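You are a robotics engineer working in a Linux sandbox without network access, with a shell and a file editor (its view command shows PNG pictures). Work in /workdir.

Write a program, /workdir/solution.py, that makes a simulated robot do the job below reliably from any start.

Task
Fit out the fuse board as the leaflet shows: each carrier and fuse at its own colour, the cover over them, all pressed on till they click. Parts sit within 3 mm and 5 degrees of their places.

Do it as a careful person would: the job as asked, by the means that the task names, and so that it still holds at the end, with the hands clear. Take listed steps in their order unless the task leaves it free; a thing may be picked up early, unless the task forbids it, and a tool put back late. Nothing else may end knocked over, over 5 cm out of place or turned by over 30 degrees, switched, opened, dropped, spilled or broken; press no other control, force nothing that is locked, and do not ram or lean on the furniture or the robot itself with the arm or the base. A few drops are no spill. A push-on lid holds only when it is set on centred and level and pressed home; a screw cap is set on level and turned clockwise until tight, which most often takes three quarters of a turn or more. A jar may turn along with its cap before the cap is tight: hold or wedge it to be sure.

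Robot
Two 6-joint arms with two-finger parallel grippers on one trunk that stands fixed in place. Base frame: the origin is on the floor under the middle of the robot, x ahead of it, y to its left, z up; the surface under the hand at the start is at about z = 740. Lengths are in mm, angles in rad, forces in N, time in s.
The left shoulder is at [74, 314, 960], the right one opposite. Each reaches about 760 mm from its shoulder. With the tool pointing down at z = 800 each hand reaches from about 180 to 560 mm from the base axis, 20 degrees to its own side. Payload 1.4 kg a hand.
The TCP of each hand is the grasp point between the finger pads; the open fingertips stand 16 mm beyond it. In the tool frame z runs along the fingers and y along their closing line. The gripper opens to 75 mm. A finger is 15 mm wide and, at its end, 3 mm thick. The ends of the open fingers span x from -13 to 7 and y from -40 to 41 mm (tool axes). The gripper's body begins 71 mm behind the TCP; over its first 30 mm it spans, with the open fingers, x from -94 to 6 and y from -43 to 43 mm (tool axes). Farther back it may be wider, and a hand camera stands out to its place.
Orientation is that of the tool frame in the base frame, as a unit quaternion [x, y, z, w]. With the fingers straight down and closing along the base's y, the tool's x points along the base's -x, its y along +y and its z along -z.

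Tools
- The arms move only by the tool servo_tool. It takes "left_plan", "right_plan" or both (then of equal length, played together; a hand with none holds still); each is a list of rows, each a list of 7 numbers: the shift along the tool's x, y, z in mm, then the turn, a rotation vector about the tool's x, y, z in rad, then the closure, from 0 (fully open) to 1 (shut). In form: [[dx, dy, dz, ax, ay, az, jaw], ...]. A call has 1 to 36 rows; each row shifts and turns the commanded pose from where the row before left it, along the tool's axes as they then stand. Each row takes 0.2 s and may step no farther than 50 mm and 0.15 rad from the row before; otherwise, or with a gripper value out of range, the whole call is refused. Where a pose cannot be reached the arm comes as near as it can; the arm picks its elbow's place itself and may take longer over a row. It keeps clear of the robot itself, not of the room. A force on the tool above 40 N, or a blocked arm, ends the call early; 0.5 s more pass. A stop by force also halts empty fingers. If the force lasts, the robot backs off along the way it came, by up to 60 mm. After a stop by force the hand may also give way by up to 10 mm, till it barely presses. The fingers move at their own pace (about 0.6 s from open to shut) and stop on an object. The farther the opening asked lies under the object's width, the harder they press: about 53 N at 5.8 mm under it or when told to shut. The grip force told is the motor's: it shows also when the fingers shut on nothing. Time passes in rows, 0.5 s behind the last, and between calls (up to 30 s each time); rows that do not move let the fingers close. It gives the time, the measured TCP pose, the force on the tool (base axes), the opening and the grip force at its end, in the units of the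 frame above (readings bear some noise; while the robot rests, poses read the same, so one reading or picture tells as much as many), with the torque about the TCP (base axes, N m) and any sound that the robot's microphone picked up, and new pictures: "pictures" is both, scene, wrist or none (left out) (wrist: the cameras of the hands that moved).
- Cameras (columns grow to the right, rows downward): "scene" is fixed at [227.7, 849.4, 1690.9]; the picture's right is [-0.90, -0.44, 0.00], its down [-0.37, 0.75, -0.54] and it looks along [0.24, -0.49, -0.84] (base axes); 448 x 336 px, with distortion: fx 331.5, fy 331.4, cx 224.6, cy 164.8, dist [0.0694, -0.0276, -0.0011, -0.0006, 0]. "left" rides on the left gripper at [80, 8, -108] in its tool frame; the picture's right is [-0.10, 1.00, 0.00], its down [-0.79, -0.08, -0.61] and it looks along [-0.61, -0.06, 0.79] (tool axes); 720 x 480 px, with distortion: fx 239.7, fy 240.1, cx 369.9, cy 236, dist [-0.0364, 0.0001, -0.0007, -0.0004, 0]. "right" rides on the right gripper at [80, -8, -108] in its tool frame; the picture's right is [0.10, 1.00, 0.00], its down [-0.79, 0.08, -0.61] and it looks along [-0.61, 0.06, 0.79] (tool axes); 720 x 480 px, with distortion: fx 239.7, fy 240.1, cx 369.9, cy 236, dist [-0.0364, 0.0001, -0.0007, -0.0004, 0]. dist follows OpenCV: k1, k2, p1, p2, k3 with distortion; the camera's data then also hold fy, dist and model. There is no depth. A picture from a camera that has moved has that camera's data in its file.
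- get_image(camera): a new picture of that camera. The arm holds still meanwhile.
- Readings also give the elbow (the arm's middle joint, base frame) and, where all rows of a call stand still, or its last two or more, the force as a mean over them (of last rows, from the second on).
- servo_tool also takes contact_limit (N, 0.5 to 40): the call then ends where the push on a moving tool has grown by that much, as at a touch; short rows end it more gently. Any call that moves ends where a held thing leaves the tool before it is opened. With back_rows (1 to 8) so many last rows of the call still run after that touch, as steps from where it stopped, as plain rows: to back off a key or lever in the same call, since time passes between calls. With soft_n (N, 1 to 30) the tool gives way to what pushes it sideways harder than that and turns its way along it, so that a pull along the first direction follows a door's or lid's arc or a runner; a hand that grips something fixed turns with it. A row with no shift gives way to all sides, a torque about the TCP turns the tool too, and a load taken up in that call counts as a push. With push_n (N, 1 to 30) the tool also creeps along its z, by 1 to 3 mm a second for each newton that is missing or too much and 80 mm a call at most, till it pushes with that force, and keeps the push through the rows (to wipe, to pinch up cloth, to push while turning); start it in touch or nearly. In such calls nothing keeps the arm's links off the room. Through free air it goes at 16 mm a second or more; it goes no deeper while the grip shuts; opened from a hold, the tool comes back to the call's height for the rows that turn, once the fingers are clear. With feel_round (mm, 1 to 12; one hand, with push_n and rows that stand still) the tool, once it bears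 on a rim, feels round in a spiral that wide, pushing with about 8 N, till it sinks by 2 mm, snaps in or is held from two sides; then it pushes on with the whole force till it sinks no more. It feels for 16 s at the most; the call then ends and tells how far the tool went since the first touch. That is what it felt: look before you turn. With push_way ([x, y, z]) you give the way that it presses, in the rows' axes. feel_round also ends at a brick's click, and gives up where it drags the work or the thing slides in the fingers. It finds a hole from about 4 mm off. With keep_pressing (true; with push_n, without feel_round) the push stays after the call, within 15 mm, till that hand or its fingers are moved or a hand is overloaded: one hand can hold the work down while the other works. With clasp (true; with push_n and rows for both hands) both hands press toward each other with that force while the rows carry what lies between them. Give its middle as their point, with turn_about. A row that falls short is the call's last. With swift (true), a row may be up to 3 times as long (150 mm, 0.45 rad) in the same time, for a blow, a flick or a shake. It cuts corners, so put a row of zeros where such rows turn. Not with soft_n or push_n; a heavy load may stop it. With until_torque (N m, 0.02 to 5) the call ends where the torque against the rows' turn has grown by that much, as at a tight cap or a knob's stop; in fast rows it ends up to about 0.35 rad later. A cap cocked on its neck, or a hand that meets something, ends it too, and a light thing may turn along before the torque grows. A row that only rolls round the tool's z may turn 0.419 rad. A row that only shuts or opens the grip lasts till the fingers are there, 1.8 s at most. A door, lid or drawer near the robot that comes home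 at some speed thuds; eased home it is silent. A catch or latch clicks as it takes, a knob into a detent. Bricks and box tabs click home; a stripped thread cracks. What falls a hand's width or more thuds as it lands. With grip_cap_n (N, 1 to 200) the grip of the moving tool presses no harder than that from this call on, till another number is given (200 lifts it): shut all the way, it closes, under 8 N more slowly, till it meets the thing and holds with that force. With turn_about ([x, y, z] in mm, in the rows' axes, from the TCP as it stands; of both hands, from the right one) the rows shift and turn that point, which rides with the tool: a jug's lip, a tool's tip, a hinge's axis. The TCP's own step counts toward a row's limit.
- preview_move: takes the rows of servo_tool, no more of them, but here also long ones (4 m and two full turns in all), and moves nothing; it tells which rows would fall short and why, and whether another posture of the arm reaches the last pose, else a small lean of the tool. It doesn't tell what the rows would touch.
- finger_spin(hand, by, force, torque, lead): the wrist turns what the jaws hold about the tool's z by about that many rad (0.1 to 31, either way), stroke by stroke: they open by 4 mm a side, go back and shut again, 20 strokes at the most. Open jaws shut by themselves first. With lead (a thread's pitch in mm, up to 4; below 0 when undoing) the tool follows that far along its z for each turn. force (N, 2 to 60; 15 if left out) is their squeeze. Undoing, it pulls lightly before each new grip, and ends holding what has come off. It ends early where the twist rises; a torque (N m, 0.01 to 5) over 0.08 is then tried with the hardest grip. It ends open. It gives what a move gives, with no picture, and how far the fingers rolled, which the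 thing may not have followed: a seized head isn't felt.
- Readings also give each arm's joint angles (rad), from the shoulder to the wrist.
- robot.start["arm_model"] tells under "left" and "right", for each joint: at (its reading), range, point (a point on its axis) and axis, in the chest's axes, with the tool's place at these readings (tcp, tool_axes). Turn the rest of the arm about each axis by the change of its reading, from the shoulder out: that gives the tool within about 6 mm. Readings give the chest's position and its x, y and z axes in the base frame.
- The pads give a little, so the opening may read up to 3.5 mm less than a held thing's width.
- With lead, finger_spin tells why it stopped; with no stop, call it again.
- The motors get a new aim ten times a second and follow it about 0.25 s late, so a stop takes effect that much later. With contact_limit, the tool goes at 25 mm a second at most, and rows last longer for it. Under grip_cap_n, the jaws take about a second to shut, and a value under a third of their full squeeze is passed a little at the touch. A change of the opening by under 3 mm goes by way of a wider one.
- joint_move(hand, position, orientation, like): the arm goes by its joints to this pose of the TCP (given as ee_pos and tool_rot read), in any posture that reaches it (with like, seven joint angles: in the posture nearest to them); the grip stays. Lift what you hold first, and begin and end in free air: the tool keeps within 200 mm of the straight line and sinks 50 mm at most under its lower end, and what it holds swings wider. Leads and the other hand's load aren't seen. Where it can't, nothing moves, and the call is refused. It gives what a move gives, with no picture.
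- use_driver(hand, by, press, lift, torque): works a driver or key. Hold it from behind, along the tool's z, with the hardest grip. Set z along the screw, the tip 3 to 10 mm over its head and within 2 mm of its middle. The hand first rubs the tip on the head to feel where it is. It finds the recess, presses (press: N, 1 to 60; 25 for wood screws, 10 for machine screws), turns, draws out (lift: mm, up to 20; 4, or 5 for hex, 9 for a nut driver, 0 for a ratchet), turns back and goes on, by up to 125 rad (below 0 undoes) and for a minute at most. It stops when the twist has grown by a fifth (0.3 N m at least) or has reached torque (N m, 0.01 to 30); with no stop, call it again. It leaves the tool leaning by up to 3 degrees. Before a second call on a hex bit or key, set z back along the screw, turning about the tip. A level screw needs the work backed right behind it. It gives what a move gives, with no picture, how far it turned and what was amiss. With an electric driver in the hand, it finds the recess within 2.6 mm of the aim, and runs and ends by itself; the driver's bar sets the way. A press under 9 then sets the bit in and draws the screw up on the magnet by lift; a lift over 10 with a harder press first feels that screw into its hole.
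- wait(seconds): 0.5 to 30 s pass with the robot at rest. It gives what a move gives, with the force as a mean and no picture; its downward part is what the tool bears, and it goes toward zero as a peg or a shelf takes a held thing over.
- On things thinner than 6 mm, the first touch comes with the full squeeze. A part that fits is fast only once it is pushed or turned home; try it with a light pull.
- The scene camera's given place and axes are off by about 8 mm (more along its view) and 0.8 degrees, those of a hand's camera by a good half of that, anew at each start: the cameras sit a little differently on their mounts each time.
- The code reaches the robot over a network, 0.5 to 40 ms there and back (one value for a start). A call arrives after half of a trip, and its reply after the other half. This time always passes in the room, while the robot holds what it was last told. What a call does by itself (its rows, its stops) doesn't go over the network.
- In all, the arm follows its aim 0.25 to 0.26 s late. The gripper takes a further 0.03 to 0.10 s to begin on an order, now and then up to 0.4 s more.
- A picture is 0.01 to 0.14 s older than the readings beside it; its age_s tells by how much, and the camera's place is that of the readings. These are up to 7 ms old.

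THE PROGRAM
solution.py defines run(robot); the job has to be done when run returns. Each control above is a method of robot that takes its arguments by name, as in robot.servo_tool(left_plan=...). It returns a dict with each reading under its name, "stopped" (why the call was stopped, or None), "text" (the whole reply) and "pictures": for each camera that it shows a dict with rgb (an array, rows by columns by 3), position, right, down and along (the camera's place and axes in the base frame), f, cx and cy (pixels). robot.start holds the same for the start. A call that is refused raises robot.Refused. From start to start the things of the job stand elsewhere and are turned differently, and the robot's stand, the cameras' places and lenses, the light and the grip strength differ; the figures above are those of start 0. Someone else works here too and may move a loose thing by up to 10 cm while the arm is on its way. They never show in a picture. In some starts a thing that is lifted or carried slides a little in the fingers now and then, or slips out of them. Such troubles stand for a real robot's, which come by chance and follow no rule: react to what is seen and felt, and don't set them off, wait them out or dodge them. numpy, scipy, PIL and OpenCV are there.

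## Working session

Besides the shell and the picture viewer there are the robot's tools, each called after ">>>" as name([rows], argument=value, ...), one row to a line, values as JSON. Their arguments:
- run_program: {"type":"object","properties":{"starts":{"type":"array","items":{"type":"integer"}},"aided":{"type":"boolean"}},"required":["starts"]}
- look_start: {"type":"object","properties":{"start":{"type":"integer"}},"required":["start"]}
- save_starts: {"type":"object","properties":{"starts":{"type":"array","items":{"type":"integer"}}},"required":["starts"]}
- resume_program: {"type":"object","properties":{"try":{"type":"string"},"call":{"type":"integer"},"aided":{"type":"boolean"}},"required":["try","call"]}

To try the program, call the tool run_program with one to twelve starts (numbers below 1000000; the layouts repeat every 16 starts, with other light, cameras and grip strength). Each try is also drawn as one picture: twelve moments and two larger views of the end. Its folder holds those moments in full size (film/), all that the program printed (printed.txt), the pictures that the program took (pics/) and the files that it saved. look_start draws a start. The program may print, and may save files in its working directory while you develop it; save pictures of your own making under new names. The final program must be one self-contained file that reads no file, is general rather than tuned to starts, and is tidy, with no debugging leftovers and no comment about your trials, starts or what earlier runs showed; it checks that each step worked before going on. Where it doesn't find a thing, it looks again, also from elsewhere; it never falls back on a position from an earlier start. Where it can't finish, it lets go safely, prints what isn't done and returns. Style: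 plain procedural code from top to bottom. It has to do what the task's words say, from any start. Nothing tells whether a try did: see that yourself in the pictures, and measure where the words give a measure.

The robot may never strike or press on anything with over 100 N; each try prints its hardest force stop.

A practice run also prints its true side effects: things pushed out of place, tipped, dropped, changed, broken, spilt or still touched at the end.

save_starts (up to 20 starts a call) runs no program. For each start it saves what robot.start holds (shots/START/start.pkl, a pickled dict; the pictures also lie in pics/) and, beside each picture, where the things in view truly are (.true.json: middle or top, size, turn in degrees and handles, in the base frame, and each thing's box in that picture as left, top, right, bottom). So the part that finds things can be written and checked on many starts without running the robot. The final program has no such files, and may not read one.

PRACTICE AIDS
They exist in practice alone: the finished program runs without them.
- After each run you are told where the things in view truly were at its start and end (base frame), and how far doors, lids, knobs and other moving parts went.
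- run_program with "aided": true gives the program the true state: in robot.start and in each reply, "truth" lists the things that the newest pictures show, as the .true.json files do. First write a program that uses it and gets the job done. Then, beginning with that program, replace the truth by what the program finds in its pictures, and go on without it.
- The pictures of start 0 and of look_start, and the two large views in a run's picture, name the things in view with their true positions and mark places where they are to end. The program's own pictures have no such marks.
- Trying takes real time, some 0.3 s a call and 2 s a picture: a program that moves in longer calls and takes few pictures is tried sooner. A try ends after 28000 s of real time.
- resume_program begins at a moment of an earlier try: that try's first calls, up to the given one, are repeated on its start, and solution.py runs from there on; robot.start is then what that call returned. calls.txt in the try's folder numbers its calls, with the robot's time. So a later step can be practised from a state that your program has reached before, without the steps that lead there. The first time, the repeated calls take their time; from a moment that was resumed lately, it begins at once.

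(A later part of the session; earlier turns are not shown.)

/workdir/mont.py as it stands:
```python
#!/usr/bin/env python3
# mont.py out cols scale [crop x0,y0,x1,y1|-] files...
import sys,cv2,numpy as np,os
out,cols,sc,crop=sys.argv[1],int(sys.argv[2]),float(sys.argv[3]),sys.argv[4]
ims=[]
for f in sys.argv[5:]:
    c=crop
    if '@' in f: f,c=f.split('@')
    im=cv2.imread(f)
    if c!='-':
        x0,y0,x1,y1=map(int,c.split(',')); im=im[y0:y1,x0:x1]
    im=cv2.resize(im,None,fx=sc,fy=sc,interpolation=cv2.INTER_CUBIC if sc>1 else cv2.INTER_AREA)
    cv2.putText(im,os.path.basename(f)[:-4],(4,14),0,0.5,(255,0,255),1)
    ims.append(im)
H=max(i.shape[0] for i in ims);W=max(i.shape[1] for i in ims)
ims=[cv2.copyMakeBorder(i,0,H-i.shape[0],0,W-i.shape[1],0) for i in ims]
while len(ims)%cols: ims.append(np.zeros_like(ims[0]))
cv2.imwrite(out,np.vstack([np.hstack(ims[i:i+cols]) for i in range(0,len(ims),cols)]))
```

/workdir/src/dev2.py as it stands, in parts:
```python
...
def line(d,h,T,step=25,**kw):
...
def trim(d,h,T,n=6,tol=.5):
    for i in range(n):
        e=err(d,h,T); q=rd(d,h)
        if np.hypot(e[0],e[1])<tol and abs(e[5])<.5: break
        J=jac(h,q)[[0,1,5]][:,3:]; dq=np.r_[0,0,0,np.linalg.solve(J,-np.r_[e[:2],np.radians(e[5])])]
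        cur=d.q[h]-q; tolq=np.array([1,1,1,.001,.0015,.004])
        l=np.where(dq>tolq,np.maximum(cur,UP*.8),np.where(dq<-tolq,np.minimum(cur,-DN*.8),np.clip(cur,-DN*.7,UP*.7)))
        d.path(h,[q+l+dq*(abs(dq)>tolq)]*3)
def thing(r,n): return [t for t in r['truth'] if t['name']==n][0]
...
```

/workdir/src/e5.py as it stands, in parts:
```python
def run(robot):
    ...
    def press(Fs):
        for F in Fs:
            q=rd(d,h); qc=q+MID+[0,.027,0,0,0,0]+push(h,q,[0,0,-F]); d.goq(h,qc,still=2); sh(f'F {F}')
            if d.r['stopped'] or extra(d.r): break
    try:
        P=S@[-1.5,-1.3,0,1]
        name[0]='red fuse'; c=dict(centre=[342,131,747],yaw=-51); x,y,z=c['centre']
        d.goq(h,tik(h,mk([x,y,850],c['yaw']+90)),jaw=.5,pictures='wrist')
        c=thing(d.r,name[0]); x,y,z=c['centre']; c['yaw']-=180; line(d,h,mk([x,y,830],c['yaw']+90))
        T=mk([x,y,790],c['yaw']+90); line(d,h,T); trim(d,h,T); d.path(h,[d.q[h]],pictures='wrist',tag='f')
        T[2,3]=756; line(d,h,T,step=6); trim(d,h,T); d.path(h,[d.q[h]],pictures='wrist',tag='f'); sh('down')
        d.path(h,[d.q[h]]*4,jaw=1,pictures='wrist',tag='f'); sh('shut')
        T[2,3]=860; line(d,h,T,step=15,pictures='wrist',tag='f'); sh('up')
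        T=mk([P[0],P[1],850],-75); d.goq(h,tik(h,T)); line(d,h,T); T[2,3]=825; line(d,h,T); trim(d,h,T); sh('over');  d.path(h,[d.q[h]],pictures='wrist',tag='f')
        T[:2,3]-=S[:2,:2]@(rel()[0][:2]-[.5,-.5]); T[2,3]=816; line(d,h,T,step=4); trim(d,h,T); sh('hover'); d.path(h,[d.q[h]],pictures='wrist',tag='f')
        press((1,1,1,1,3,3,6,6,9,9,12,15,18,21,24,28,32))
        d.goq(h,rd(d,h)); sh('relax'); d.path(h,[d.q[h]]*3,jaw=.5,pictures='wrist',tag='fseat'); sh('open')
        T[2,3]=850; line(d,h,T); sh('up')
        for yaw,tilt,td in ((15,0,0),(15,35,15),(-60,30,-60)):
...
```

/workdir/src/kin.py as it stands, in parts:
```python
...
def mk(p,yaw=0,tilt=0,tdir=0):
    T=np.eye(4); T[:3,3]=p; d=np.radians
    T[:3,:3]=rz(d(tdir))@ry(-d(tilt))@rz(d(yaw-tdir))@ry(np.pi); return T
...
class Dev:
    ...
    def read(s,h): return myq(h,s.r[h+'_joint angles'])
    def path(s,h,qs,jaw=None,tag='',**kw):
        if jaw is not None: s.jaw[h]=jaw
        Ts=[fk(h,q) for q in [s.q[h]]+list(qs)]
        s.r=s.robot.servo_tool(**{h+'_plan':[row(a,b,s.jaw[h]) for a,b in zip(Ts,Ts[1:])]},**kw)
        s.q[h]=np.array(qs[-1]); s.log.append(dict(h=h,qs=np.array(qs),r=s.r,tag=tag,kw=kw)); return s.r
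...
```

View /workdir/v/a.png

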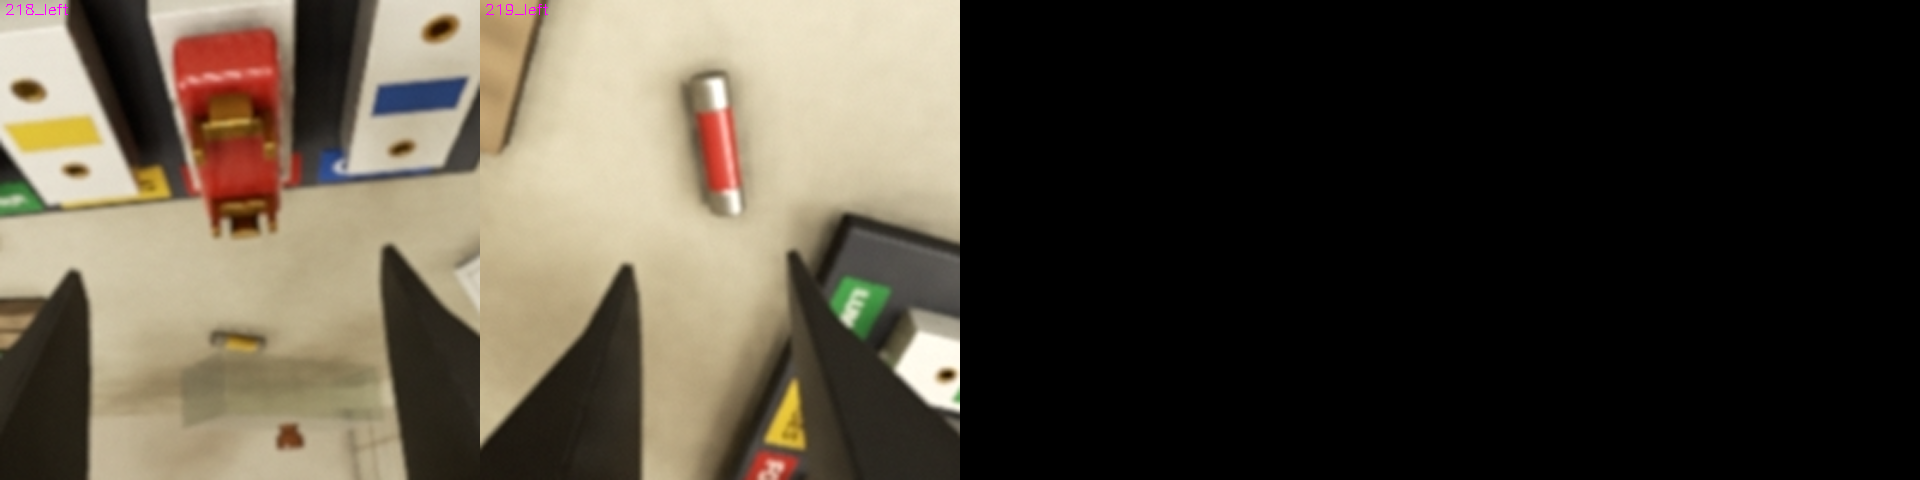

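View /workdir/v/b.png

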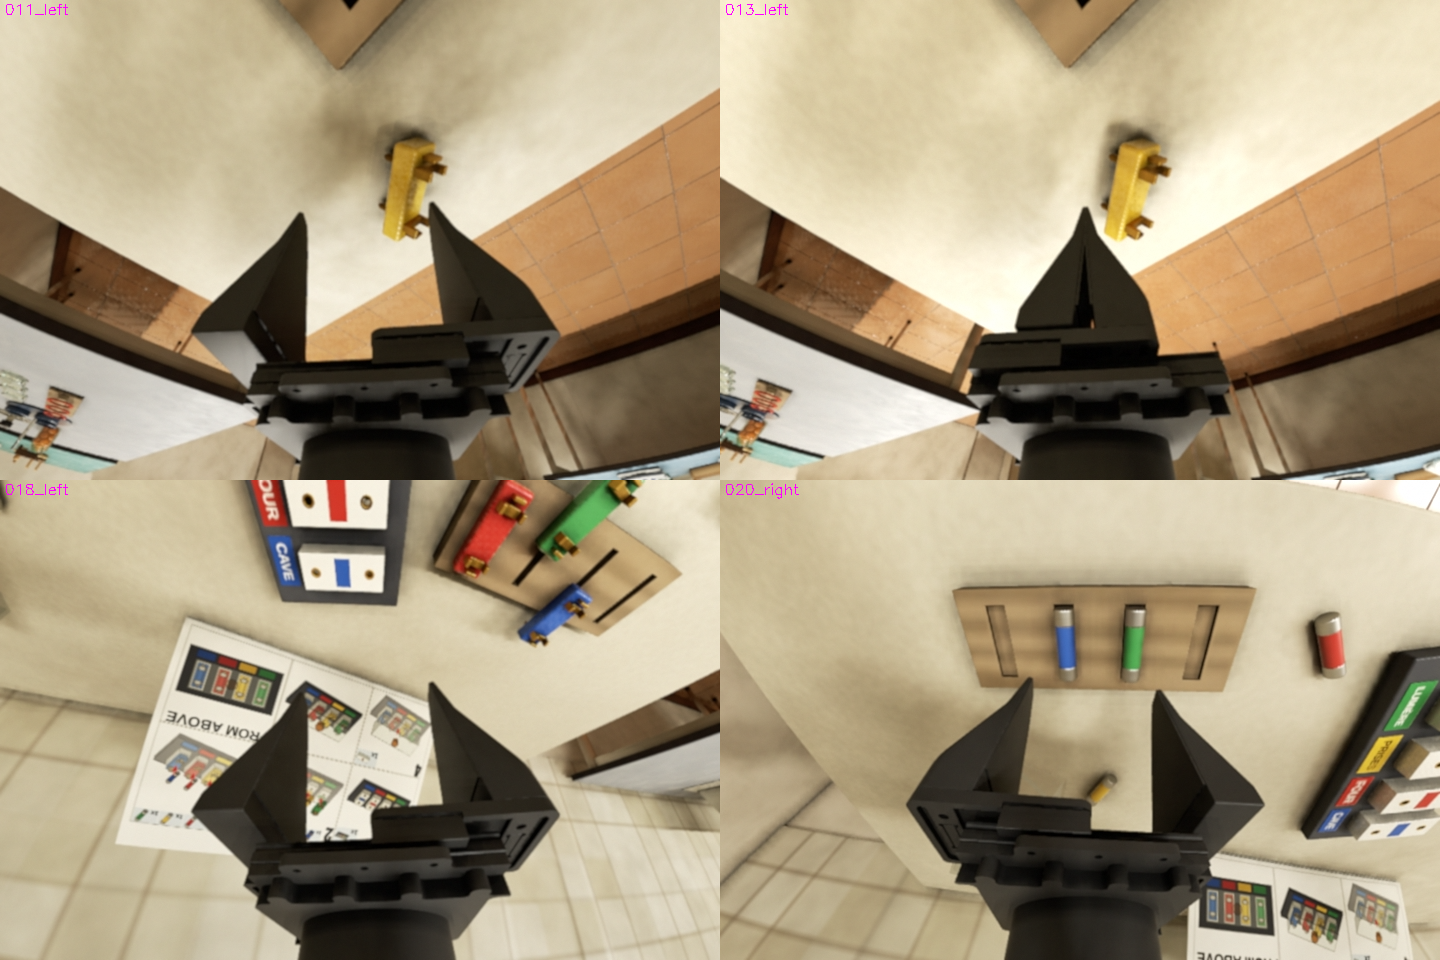

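```bash
cd /workdir; python3 - <<'EOF'
s=open('src/e5.py').read()
a=s.index("        c=thing(d.r,name[0]); x,y,z=c['centre']; c['yaw']-=180"); b=s.index("        T[2,3]=756")
s=s[:a]+"""        for k in range(3):
            c=thing(d.r,name[0]); x,y,z=c['centre']; yaw=c['yaw']%180-90; line(d,h,mk([x,y,820],yaw))
            T=mk([x,y,785],yaw); line(d,h,T); trim(d,h,T); d.path(h,[d.q[h]],pictures='wrist',tag='f')
            if thing(d.r,name[0])['centre']==c['centre']: break
"""+s[b:]
open('src/e5.py','w').write(s)
EOF
cat src/kin.py src/dev2.py src/e5.py > solution.py
```

```text
(no output)
```

>>> resume_program(try="runs/010_start0", call=185, aided=true)

```text
start 0: the program ran to its end; ended at 298 s after 58 calls; force stops 0; side effects: none; picture: runs/013_start0/film.png
truly, at the start (base frame, mm): slate fuse board middle [442.0, 283.0, 758.0], turned 15.0 degrees; green fuse carrier middle [414.0, 485.0, 769.0], turned -101.0 degrees; green fuse middle [354.0, -16.0, 757.0], turned -85.0 degrees; yellow fuse carrier middle [340.0, 657.0, 761.0], turned 56.0 degrees; yellow fuse middle [532.0, -21.0, 747.0], turned 67.0 degrees; red fuse carrier middle [451.0, 423.0, 769.0], turned -92.0 degrees; red fuse middle [342.0, 131.0, 747.0], turned -51.0 degrees; blue fuse carrier middle [496.0, 540.0, 769.0], turned -96.0 degrees; blue fuse middle [359.0, -64.0, 757.0], turned -85.0 degrees; clear fuse cover middle [604.0, -140.0, 783.0], turned -22.0 degrees; fuse holder middle [357.0, -41.0, 747.0], turned -85.0 degrees; carrier holder middle [454.0, 513.0, 751.0], turned -92.0 degrees
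truly, at the end (base frame, mm): slate fuse board middle [442.0, 283.0, 758.0], turned 15.0 degrees; green fuse carrier middle [414.0, 485.0, 769.0], turned -101.0 degrees; green fuse middle [354.0, -16.0, 757.0], turned -85.0 degrees; yellow fuse carrier middle [340.0, 657.0, 761.0], turned 56.0 degrees; yellow fuse middle [532.0, -21.0, 747.0], turned 67.0 degrees; red fuse carrier middle [466.0, 299.0, 784.0], turned -165.0 degrees; red fuse middle [466.0, 298.0, 804.0], turned 15.0 degrees; blue fuse carrier middle [496.0, 540.0, 769.0], turned -96.0 degrees; blue fuse middle [359.0, -64.0, 757.0], turned -85.0 degrees; clear fuse cover middle [604.0, -140.0, 783.0], turned -22.0 degrees; fuse holder middle [357.0, -41.0, 747.0], turned -85.0 degrees; carrier holder middle [454.0, 513.0, 751.0], turned -92.0 degrees; leaflet middle [780.0, 315.0, 873.0], turned -100.0 degrees
```

```bash
cd /workdir; R=$(ls -d runs/* | tail -1); echo $R; cat $R/dev.txt | sed 's/  */ /g; s/\.0\b//g' | cut -c1-200; tail -1 $R/calls.txt; ./mont.py v/a.png 4 2.4 270,100,470,300 $(ls $R/pics/*left.png | tail -8);  ./mont.py v/b.png 3 1.3 130,0,610,360 $(ls $R/pics/*right.png | head -6)
```

```text
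runs/013_start0
down [-100.1 -174.2 -29. ] 290 126 tcp [-103.1 -172.2 -23.6] Fz 6.3 37.4 
shut [-100. -170.1 -29. ] 289 131 tcp [-100.7 -173.6 -23.6] Fz 5.9 12.9 
up [ -98.4 -171.5 79. ] 290 132 tcp [ -99.5 -173.6 85.7] Fz -4.7 12.9 
over [-1.2 -1.9 40. ] 179 131 tcp [-1.1 -1.3 45. ] Fz 1.6 12.9 
hover [-0.2 -2.2 35. ] 179 131 tcp [ 0.5 -0.2 40.1] Fz 0.4 12.9 
F 1 [-0.2 -2.2 35. ] 179 131 tcp [ 0. -0.2 39.9] Fz 2 12.9 
F 1 [-0.2 -2.2 35. ] 180 131 tcp [ 0.1 -0.1 39.9] Fz 2.5 12.9 
F 1 [-0.2 -2.2 35. ] 180 131 tcp [ 0.2 -0.2 39.9] Fz 2.7 12.9 
F 1 [-0.2 -2.2 35. ] 180 131 tcp [ 0. -0.3 39.9] Fz 3.1 12.9 
F 3 [-0.2 -2.2 35. ] 180 131 tcp [-0.3 -0.4 39.8] Fz 5.2 12.9 
F 3 [-0.2 -2.2 35. ] 180 131 tcp [-0.3 -0.4 39.7] Fz 4.6 12.9 
F 6 [-0.2 -2.2 33. ] 180 131 tcp [-0.3 -0.4 37.9] Fz 7.7 12.9 
F 6 [-0.2 -2.2 33. ] 180 131 tcp [-0.4 -0.9 37.7] Fz 7.4 12.9 
F 9 [-0.2 -2.2 32. ] 180 131 tcp [-0.9 -1.2 37. ] Fz 10.8 12.9 
F 9 [ 0.1 -1.2 32. ] 180 131 tcp [-1. -1.5 37. ] Fz 12 12.9 
F 12 [ 0.1 -1.2 28. ] 180 132 tcp [-0.8 -1.2 32.5] Fz 13.8 12.9 {'heard': 'snap'}
relax [ 0.1 -1.2 28. ] 180 132 tcp [ 0.1 -1.3 33. ] Fz 1 12.9 
open [ 0.1 -1.2 28. ] 180 132 tcp [ 0.1 -0.5 32.9] Fz -0.5 37.7 
up [ 0.1 -1.2 28. ] 180 132 tcp [ 3.4 -0.6 80.1] Fz -3.2 37.7 
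no ik [ 520. -130. 880.]
no ik [ 560. -140. 870.]
243 297.8 s servo_tool
```

View /workdir/v/a.png

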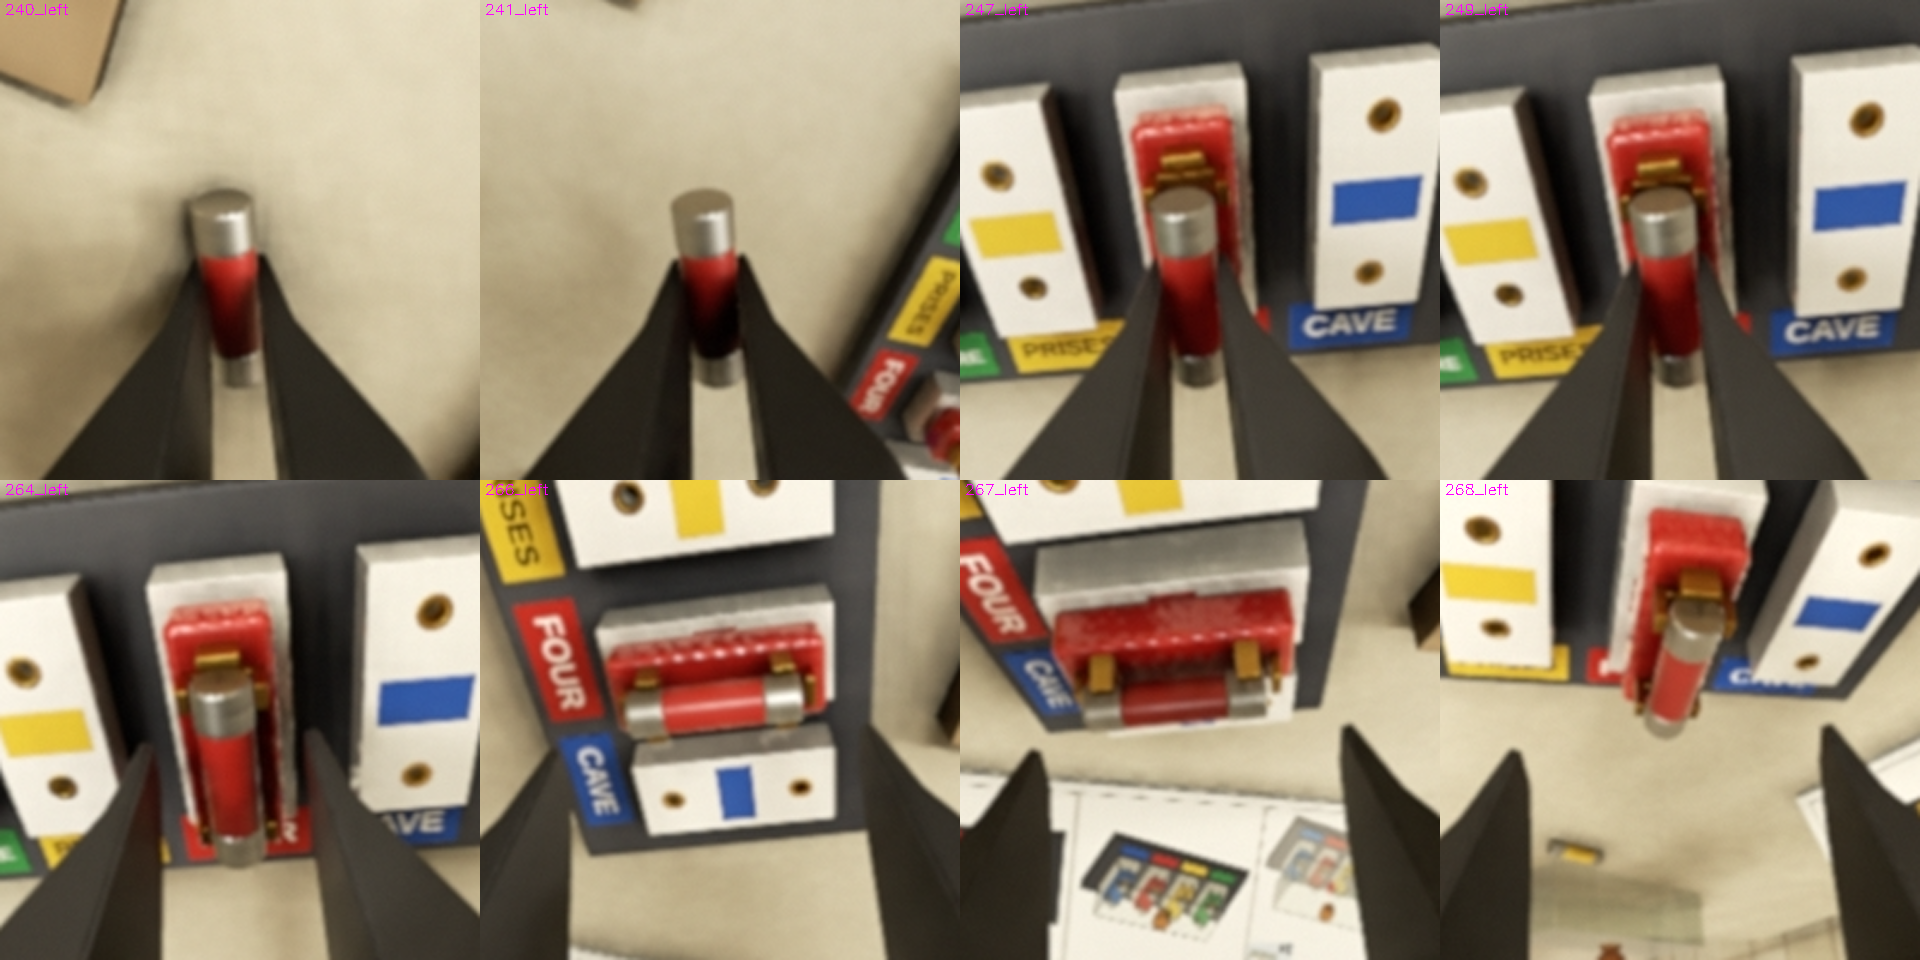

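View /workdir/v/b.png

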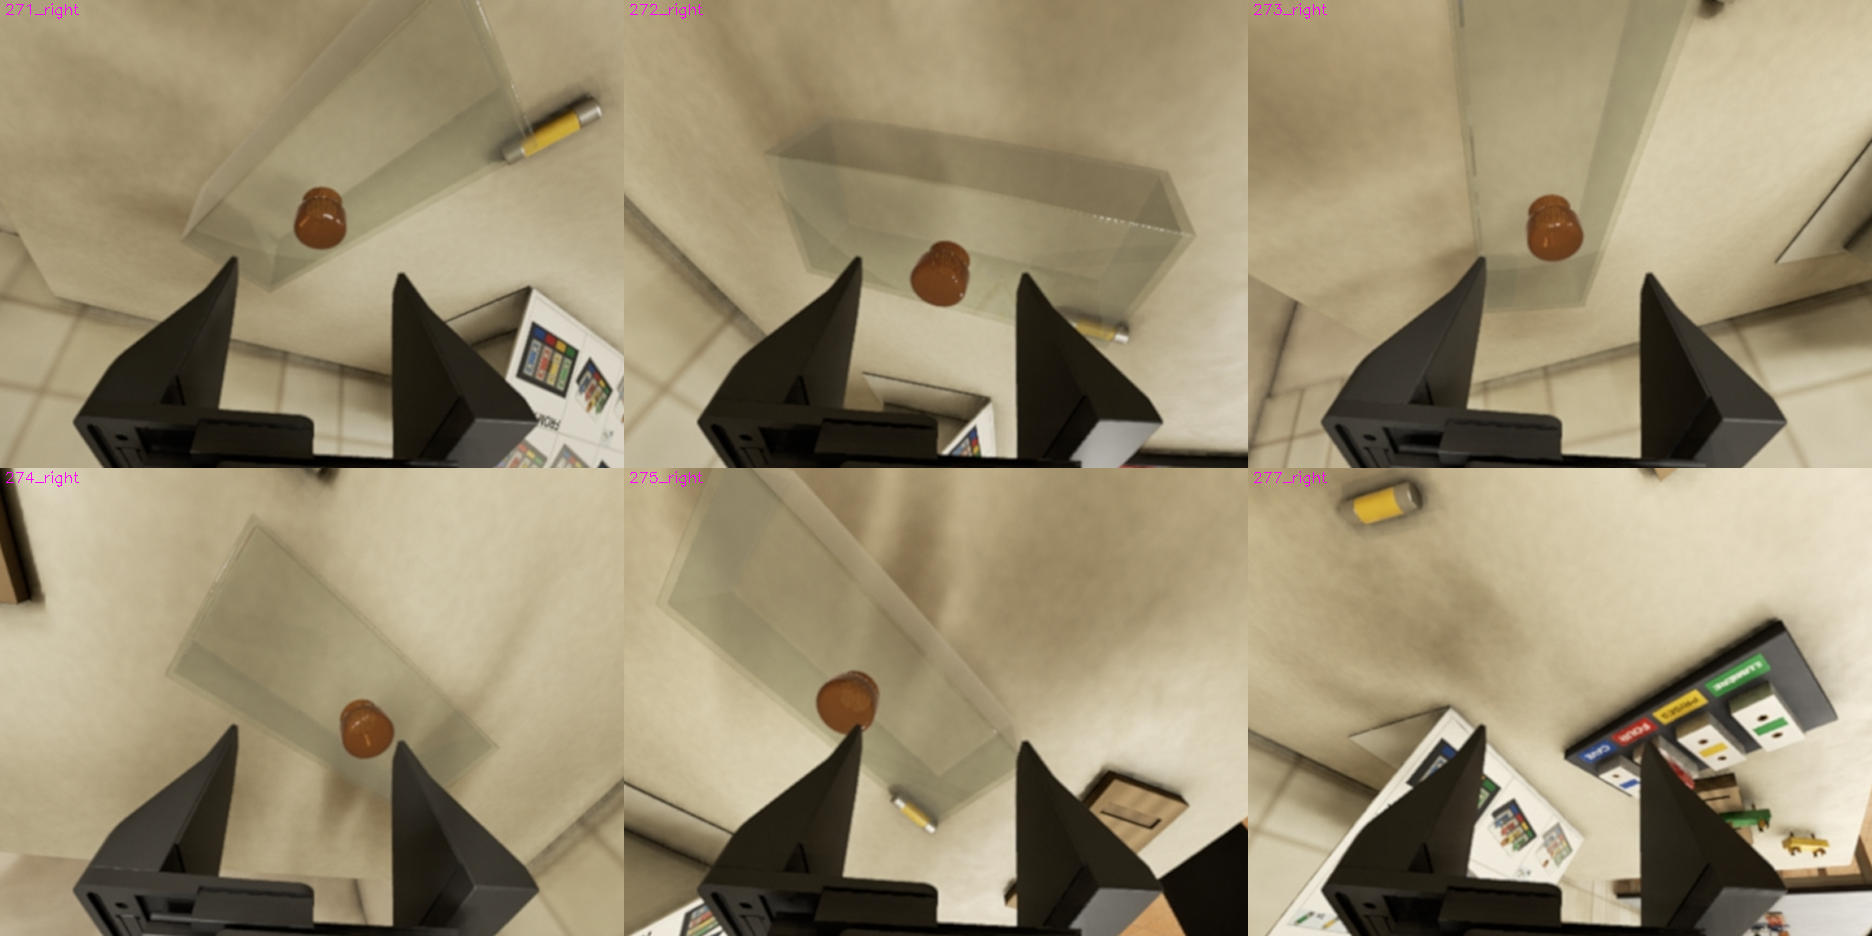

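```bash
cd /workdir; ls; ls src runs; cat src/kin.py; cat src/dev2.py; cat src/vis0.py
```

```text
V.pkl
V2.pkl
mont.py
pics
runs
shots
solution.py
src
start0
t1.py
t2.py
t3.py
t4.py
t5.py
t6.py
t7.py
t8.py
t9.py
v
runs:
002_start1
004_start0
005_start0
005_start16
005_start32
006_start0
007_start0
008_start0
009_start0
010_start0
011_start0
012_start0
013_start0

src:
dev2.py
e1.py
e2.py
e3.py
e4.py
e5.py
kin.py
vis0.py
import numpy as np, pickle, cv2
from scipy.spatial.transform import Rotation as Rot
np.set_printoptions(suppress=True,precision=3,linewidth=200)
BASE={'left':np.array([60.,300.,960.]),'right':np.array([60.,-300.,960.])}
def rx(a): c,s=np.cos(a),np.sin(a); return np.array([[1,0,0],[0,c,-s],[0,s,c]])
def ry(a): c,s=np.cos(a),np.sin(a); return np.array([[c,0,s],[0,1,0],[-s,0,c]])
def rz(a): c,s=np.cos(a),np.sin(a); return np.array([[c,-s,0],[s,c,0],[0,0,1]])
def fk(h,q):
    R=rz(q[0]); p=BASE[h]+R@[20,0,0]
    R=R@ry(q[1]); p=p+R@[0,0,264]
    R=R@ry(q[2]); p=p+R@[-60,0,245]
    R=R@ry(q[3]); p=p+R@[0,0,73.9]
    R=R@rx(q[4])@rz(q[5]); p=p+R@[44,0,166.4]
    T=np.eye(4);T[:3,:3]=R;T[:3,3]=p; return T
def myq(h,j):
    s=-1 if h=='left' else 1
    return np.array([s*j[0],j[1],j[3],j[4],s*(j[5]-np.pi/2),s*j[6]])
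def ik(h,T):
    W=T[:3,3]-T[:3,:3]@[44,0,166.4]-BASE[h]
    q1=np.arctan2(W[1],W[0]); R=rz(-q1)@T[:3,:3]
    q5=-np.arcsin(R[1,2]); a=np.arctan2(R[0,2],R[2,2])%(2*np.pi); q6=np.arctan2(R[1,0],R[1,1])
    r=np.hypot(W[0],W[1])-20-73.9*np.sin(a); z=W[2]-73.9*np.cos(a)
    L1,L2=264,np.hypot(245,60); c=(r*r+z*z-L1*L1-L2*L2)/(2*L1*L2)
    if abs(c)>1: return None
    e=np.arccos(c); q2=np.arctan2(r,z)-np.arctan2(L2*np.sin(e),L1+L2*c); q3=e+np.arctan2(60,245)
    q=np.array([q1,q2,q3,a-q2-q3,q5,q6])
    if abs(q[3])>1.5 or abs(q6)>2.03 or abs(q5)>1.5: return None
    return q
def pose(r,h):
    T=np.eye(4); T[:3,:3]=Rot.from_quat(r[h+'_tool_rot']).as_matrix(); T[:3,3]=r[h+'_ee_pos']; return T
def mk(p,yaw=0,tilt=0,tdir=0):
    T=np.eye(4); T[:3,3]=p; d=np.radians
    T[:3,:3]=rz(d(tdir))@ry(-d(tilt))@rz(d(yaw-tdir))@ry(np.pi); return T
def row(A,B,jaw):
    return [*map(float,A[:3,:3].T@(B[:3,3]-A[:3,3])),*map(float,Rot.from_matrix(A[:3,:3].T@B[:3,:3]).as_rotvec()),float(jaw)]
class Dev:
    def __init__(s,robot):
        s.robot=robot; s.r=robot.start; s.log=[]
        s.q={h:myq(h,s.r[h+'_joint angles']) for h in BASE}; s.jaw={h:(0 if s.r[h+'_finger_gap']>70 else 1) for h in BASE}
    def read(s,h): return myq(h,s.r[h+'_joint angles'])
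    def path(s,h,qs,jaw=None,tag='',**kw):
        if jaw is not None: s.jaw[h]=jaw
        Ts=[fk(h,q) for q in [s.q[h]]+list(qs)]
        s.r=s.robot.servo_tool(**{h+'_plan':[row(a,b,s.jaw[h]) for a,b in zip(Ts,Ts[1:])]},**kw)
        s.q[h]=np.array(qs[-1]); s.log.append(dict(h=h,qs=np.array(qs),r=s.r,tag=tag,kw=kw)); return s.r
    def goq(s,h,q,jaw=None,still=0,nmin=1,**kw):
        n=nmin
        while True:
            qs=[s.q[h]+(q-s.q[h])*i/n for i in range(n+1)]; Ts=[fk(h,x) for x in qs]
            rs=np.array([row(a,b,0) for a,b in zip(Ts,Ts[1:])])
            if np.linalg.norm(rs[:,:3],axis=1).max()<40 and np.linalg.norm(rs[:,3:6],axis=1).max()<0.14: break
            n+=1
        return s.path(h,qs[1:]+[q]*still,jaw,**kw)
    def go(s,h,T,jaw=None,**kw):
        q=ik(h,T)
        if q is None: print('no ik',T[:3,3]); return None
        return s.goq(h,q,jaw,**kw)
    def show(s,h,tag=''):
        r=s.r; print(tag,'t',r['time_s'],'cmd',fk(h,s.q[h])[:3,3].round(1),'pos',r[h+'_ee_pos'],'dq',((s.read(h)-s.q[h])*1000).round(0),'F',r[h+'_wrist_force'],'gap',r[h+'_finger_gap'],r[h+'_finger_force'],r['stopped'] or '',{k:v for k,v in r.items() if not k.startswith(('left','right','chest')) and k not in('text','stopped','time_s','truth','pictures')} or '')
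    def save(s): pickle.dump((s.robot.start,s.log),open('log.pkl','wb'))
def jac(h,q):
    T=fk(h,q); J=np.zeros((6,6))
    for i in range(6):
        d=np.array(q,float); d[i]+=1e-5; U=fk(h,d)
        J[:3,i]=(U[:3,3]-T[:3,3])/1e-5; S=U[:3,:3]@T[:3,:3].T; J[3:,i]=np.array([S[2,1],S[0,2],S[1,0]])/1e-5
    return J
import builtins
LOG=open('dev.txt','w') if __name__!='dev2' else None
def print(*a): builtins.print(*a,file=LOG,flush=True)
def inv(T):
    o=np.eye(4); o[:3,:3]=T[:3,:3].T; o[:3,3]=-T[:3,:3].T@T[:3,3]; return o
def se3(v):
    T=np.eye(4); T[:3,:3]=cv2.Rodrigues(np.array(v[3:6],float))[0]; T[:3,3]=v[:3]; return T
OFF=np.array([1,-1,-7,-77,4,-88])/1000; SH=np.array([-20,3,-3.])
def tik(h,T):
    T=T.copy(); T[:3,3]-=SH; return ik(h,T)-OFF
def tfk(h,q):
    T=fk(h,q+OFF); T[:3,3]+=SH; return T
UP=np.array([9,22,18,17,16,16])/1000; DN=np.array([9,32,23,16,17,15])/1000
def rd(d,h):
    q=d.read(h); J=jac(h,q)[:3]
    return q+J.T@np.linalg.solve(J@J.T+1e4*np.eye(3),d.r[h+'_ee_pos']-fk(h,q)[:3,3])
def lead(dq,tol=.002): return np.where(dq>tol,UP,np.where(dq<-tol,-DN,(UP-DN)/2))
def line(d,h,T,step=25,**kw):
    q=rd(d,h); A=tfk(h,q); rv=Rot.from_matrix(A[:3,:3].T@T[:3,:3]).as_rotvec()
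    n=int(max(1,np.ceil(np.linalg.norm(T[:3,3]-A[:3,3])/step),np.ceil(np.linalg.norm(rv)/.08))); qs=[]
    for i in range(1,n+1):
        U=A@se3(np.r_[0,0,0,rv*i/n]); U[:3,3]=A[:3,3]+(T[:3,3]-A[:3,3])*i/n; qn=tik(h,U)
        l=lead(qn-q,.002/n)
        if i==1: qs+=[(d.q[h]+q+l)/2,q+l]
        qs.append(qn+l); q=qn
    qs+=[qs[-1]]*2
    while len(qs)>36: d.path(h,qs[:30]); qs=qs[30:]
    return d.path(h,qs,**kw)
def err(d,h,T):
    A=tfk(h,rd(d,h)); return np.r_[A[:3,3]-T[:3,3],Rot.from_matrix(A[:3,:3]@T[:3,:3].T).as_rotvec(degrees=True)]
def trim(d,h,T,n=6,tol=.5):
    for i in range(n):
        e=err(d,h,T); q=rd(d,h)
        if np.hypot(e[0],e[1])<tol and abs(e[5])<.5: break
        J=jac(h,q)[[0,1,5]][:,3:]; dq=np.r_[0,0,0,np.linalg.solve(J,-np.r_[e[:2],np.radians(e[5])])]
        cur=d.q[h]-q; tolq=np.array([1,1,1,.001,.0015,.004])
        l=np.where(dq>tolq,np.maximum(cur,UP*.8),np.where(dq<-tolq,np.minimum(cur,-DN*.8),np.clip(cur,-DN*.7,UP*.7)))
        d.path(h,[q+l+dq*(abs(dq)>tolq)]*3)
def thing(r,n): return [t for t in r['truth'] if t['name']==n][0]
KP=np.array([80,80,80,10,10,10.])
def push(h,q,F): return jac(h,q+OFF)[:3].T@np.array(F,float)/1000/KP
def extra(r): return {k:v for k,v in r.items() if not k.startswith(('left','right','chest')) and k not in('text','stopped','time_s','truth','pictures')} or ''
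import numpy as np, cv2
from kin import *
from scipy.optimize import least_squares
from scipy.ndimage import map_coordinates
def camT(p):
    T=np.eye(4); U,_,V=np.linalg.svd(np.c_[p['right'],p['down'],p['along']]); T[:3,:3]=U@V; T[:3,3]=p['position']; return T
def inv(T):
    o=np.eye(4); o[:3,:3]=T[:3,:3].T; o[:3,3]=-T[:3,:3].T@T[:3,3]; return o
def ap(T,P): return np.asarray(P)@T[:3,:3].T+T[:3,3]
def se3(v):
    T=np.eye(4); T[:3,:3]=cv2.Rodrigues(np.array(v[3:6],float))[0]; T[:3,3]=v[:3]; return T
def vec(T): return np.r_[T[:3,3],Rot.from_matrix(T[:3,:3]).as_rotvec()]
def K(p): return np.array([[p['f'],0,p['cx']],[0,p['fy'],p['cy']],[0,0,1.]])
def proj(p,P):
    k1,k2,p1,p2,k3=p['dist']; x=P[...,0]/P[...,2]; y=P[...,1]/P[...,2]; r=x*x+y*y; g=1+r*(k1+r*(k2+r*k3))
    return np.stack([p['cx']+p['f']*(x*g+2*p1*x*y+p2*(r+2*x*x)),p['cy']+p['fy']*(y*g+p1*(r+2*y*y)+2*p2*x*y)],-1)
def rays(p,uv):
    n=cv2.undistortPointsIter(np.array(uv,float).reshape(-1,1,2),K(p),np.array(p['dist'],float),None,None,(3,30,1e-7)).reshape(-1,2); return np.c_[n,np.ones(len(n))]
def onplane(p,C,uv,z):
    d=rays(p,uv)@C[:3,:3].T; return C[:3,3]+d*((z-C[2,3])/d[:,2])[:,None]
```

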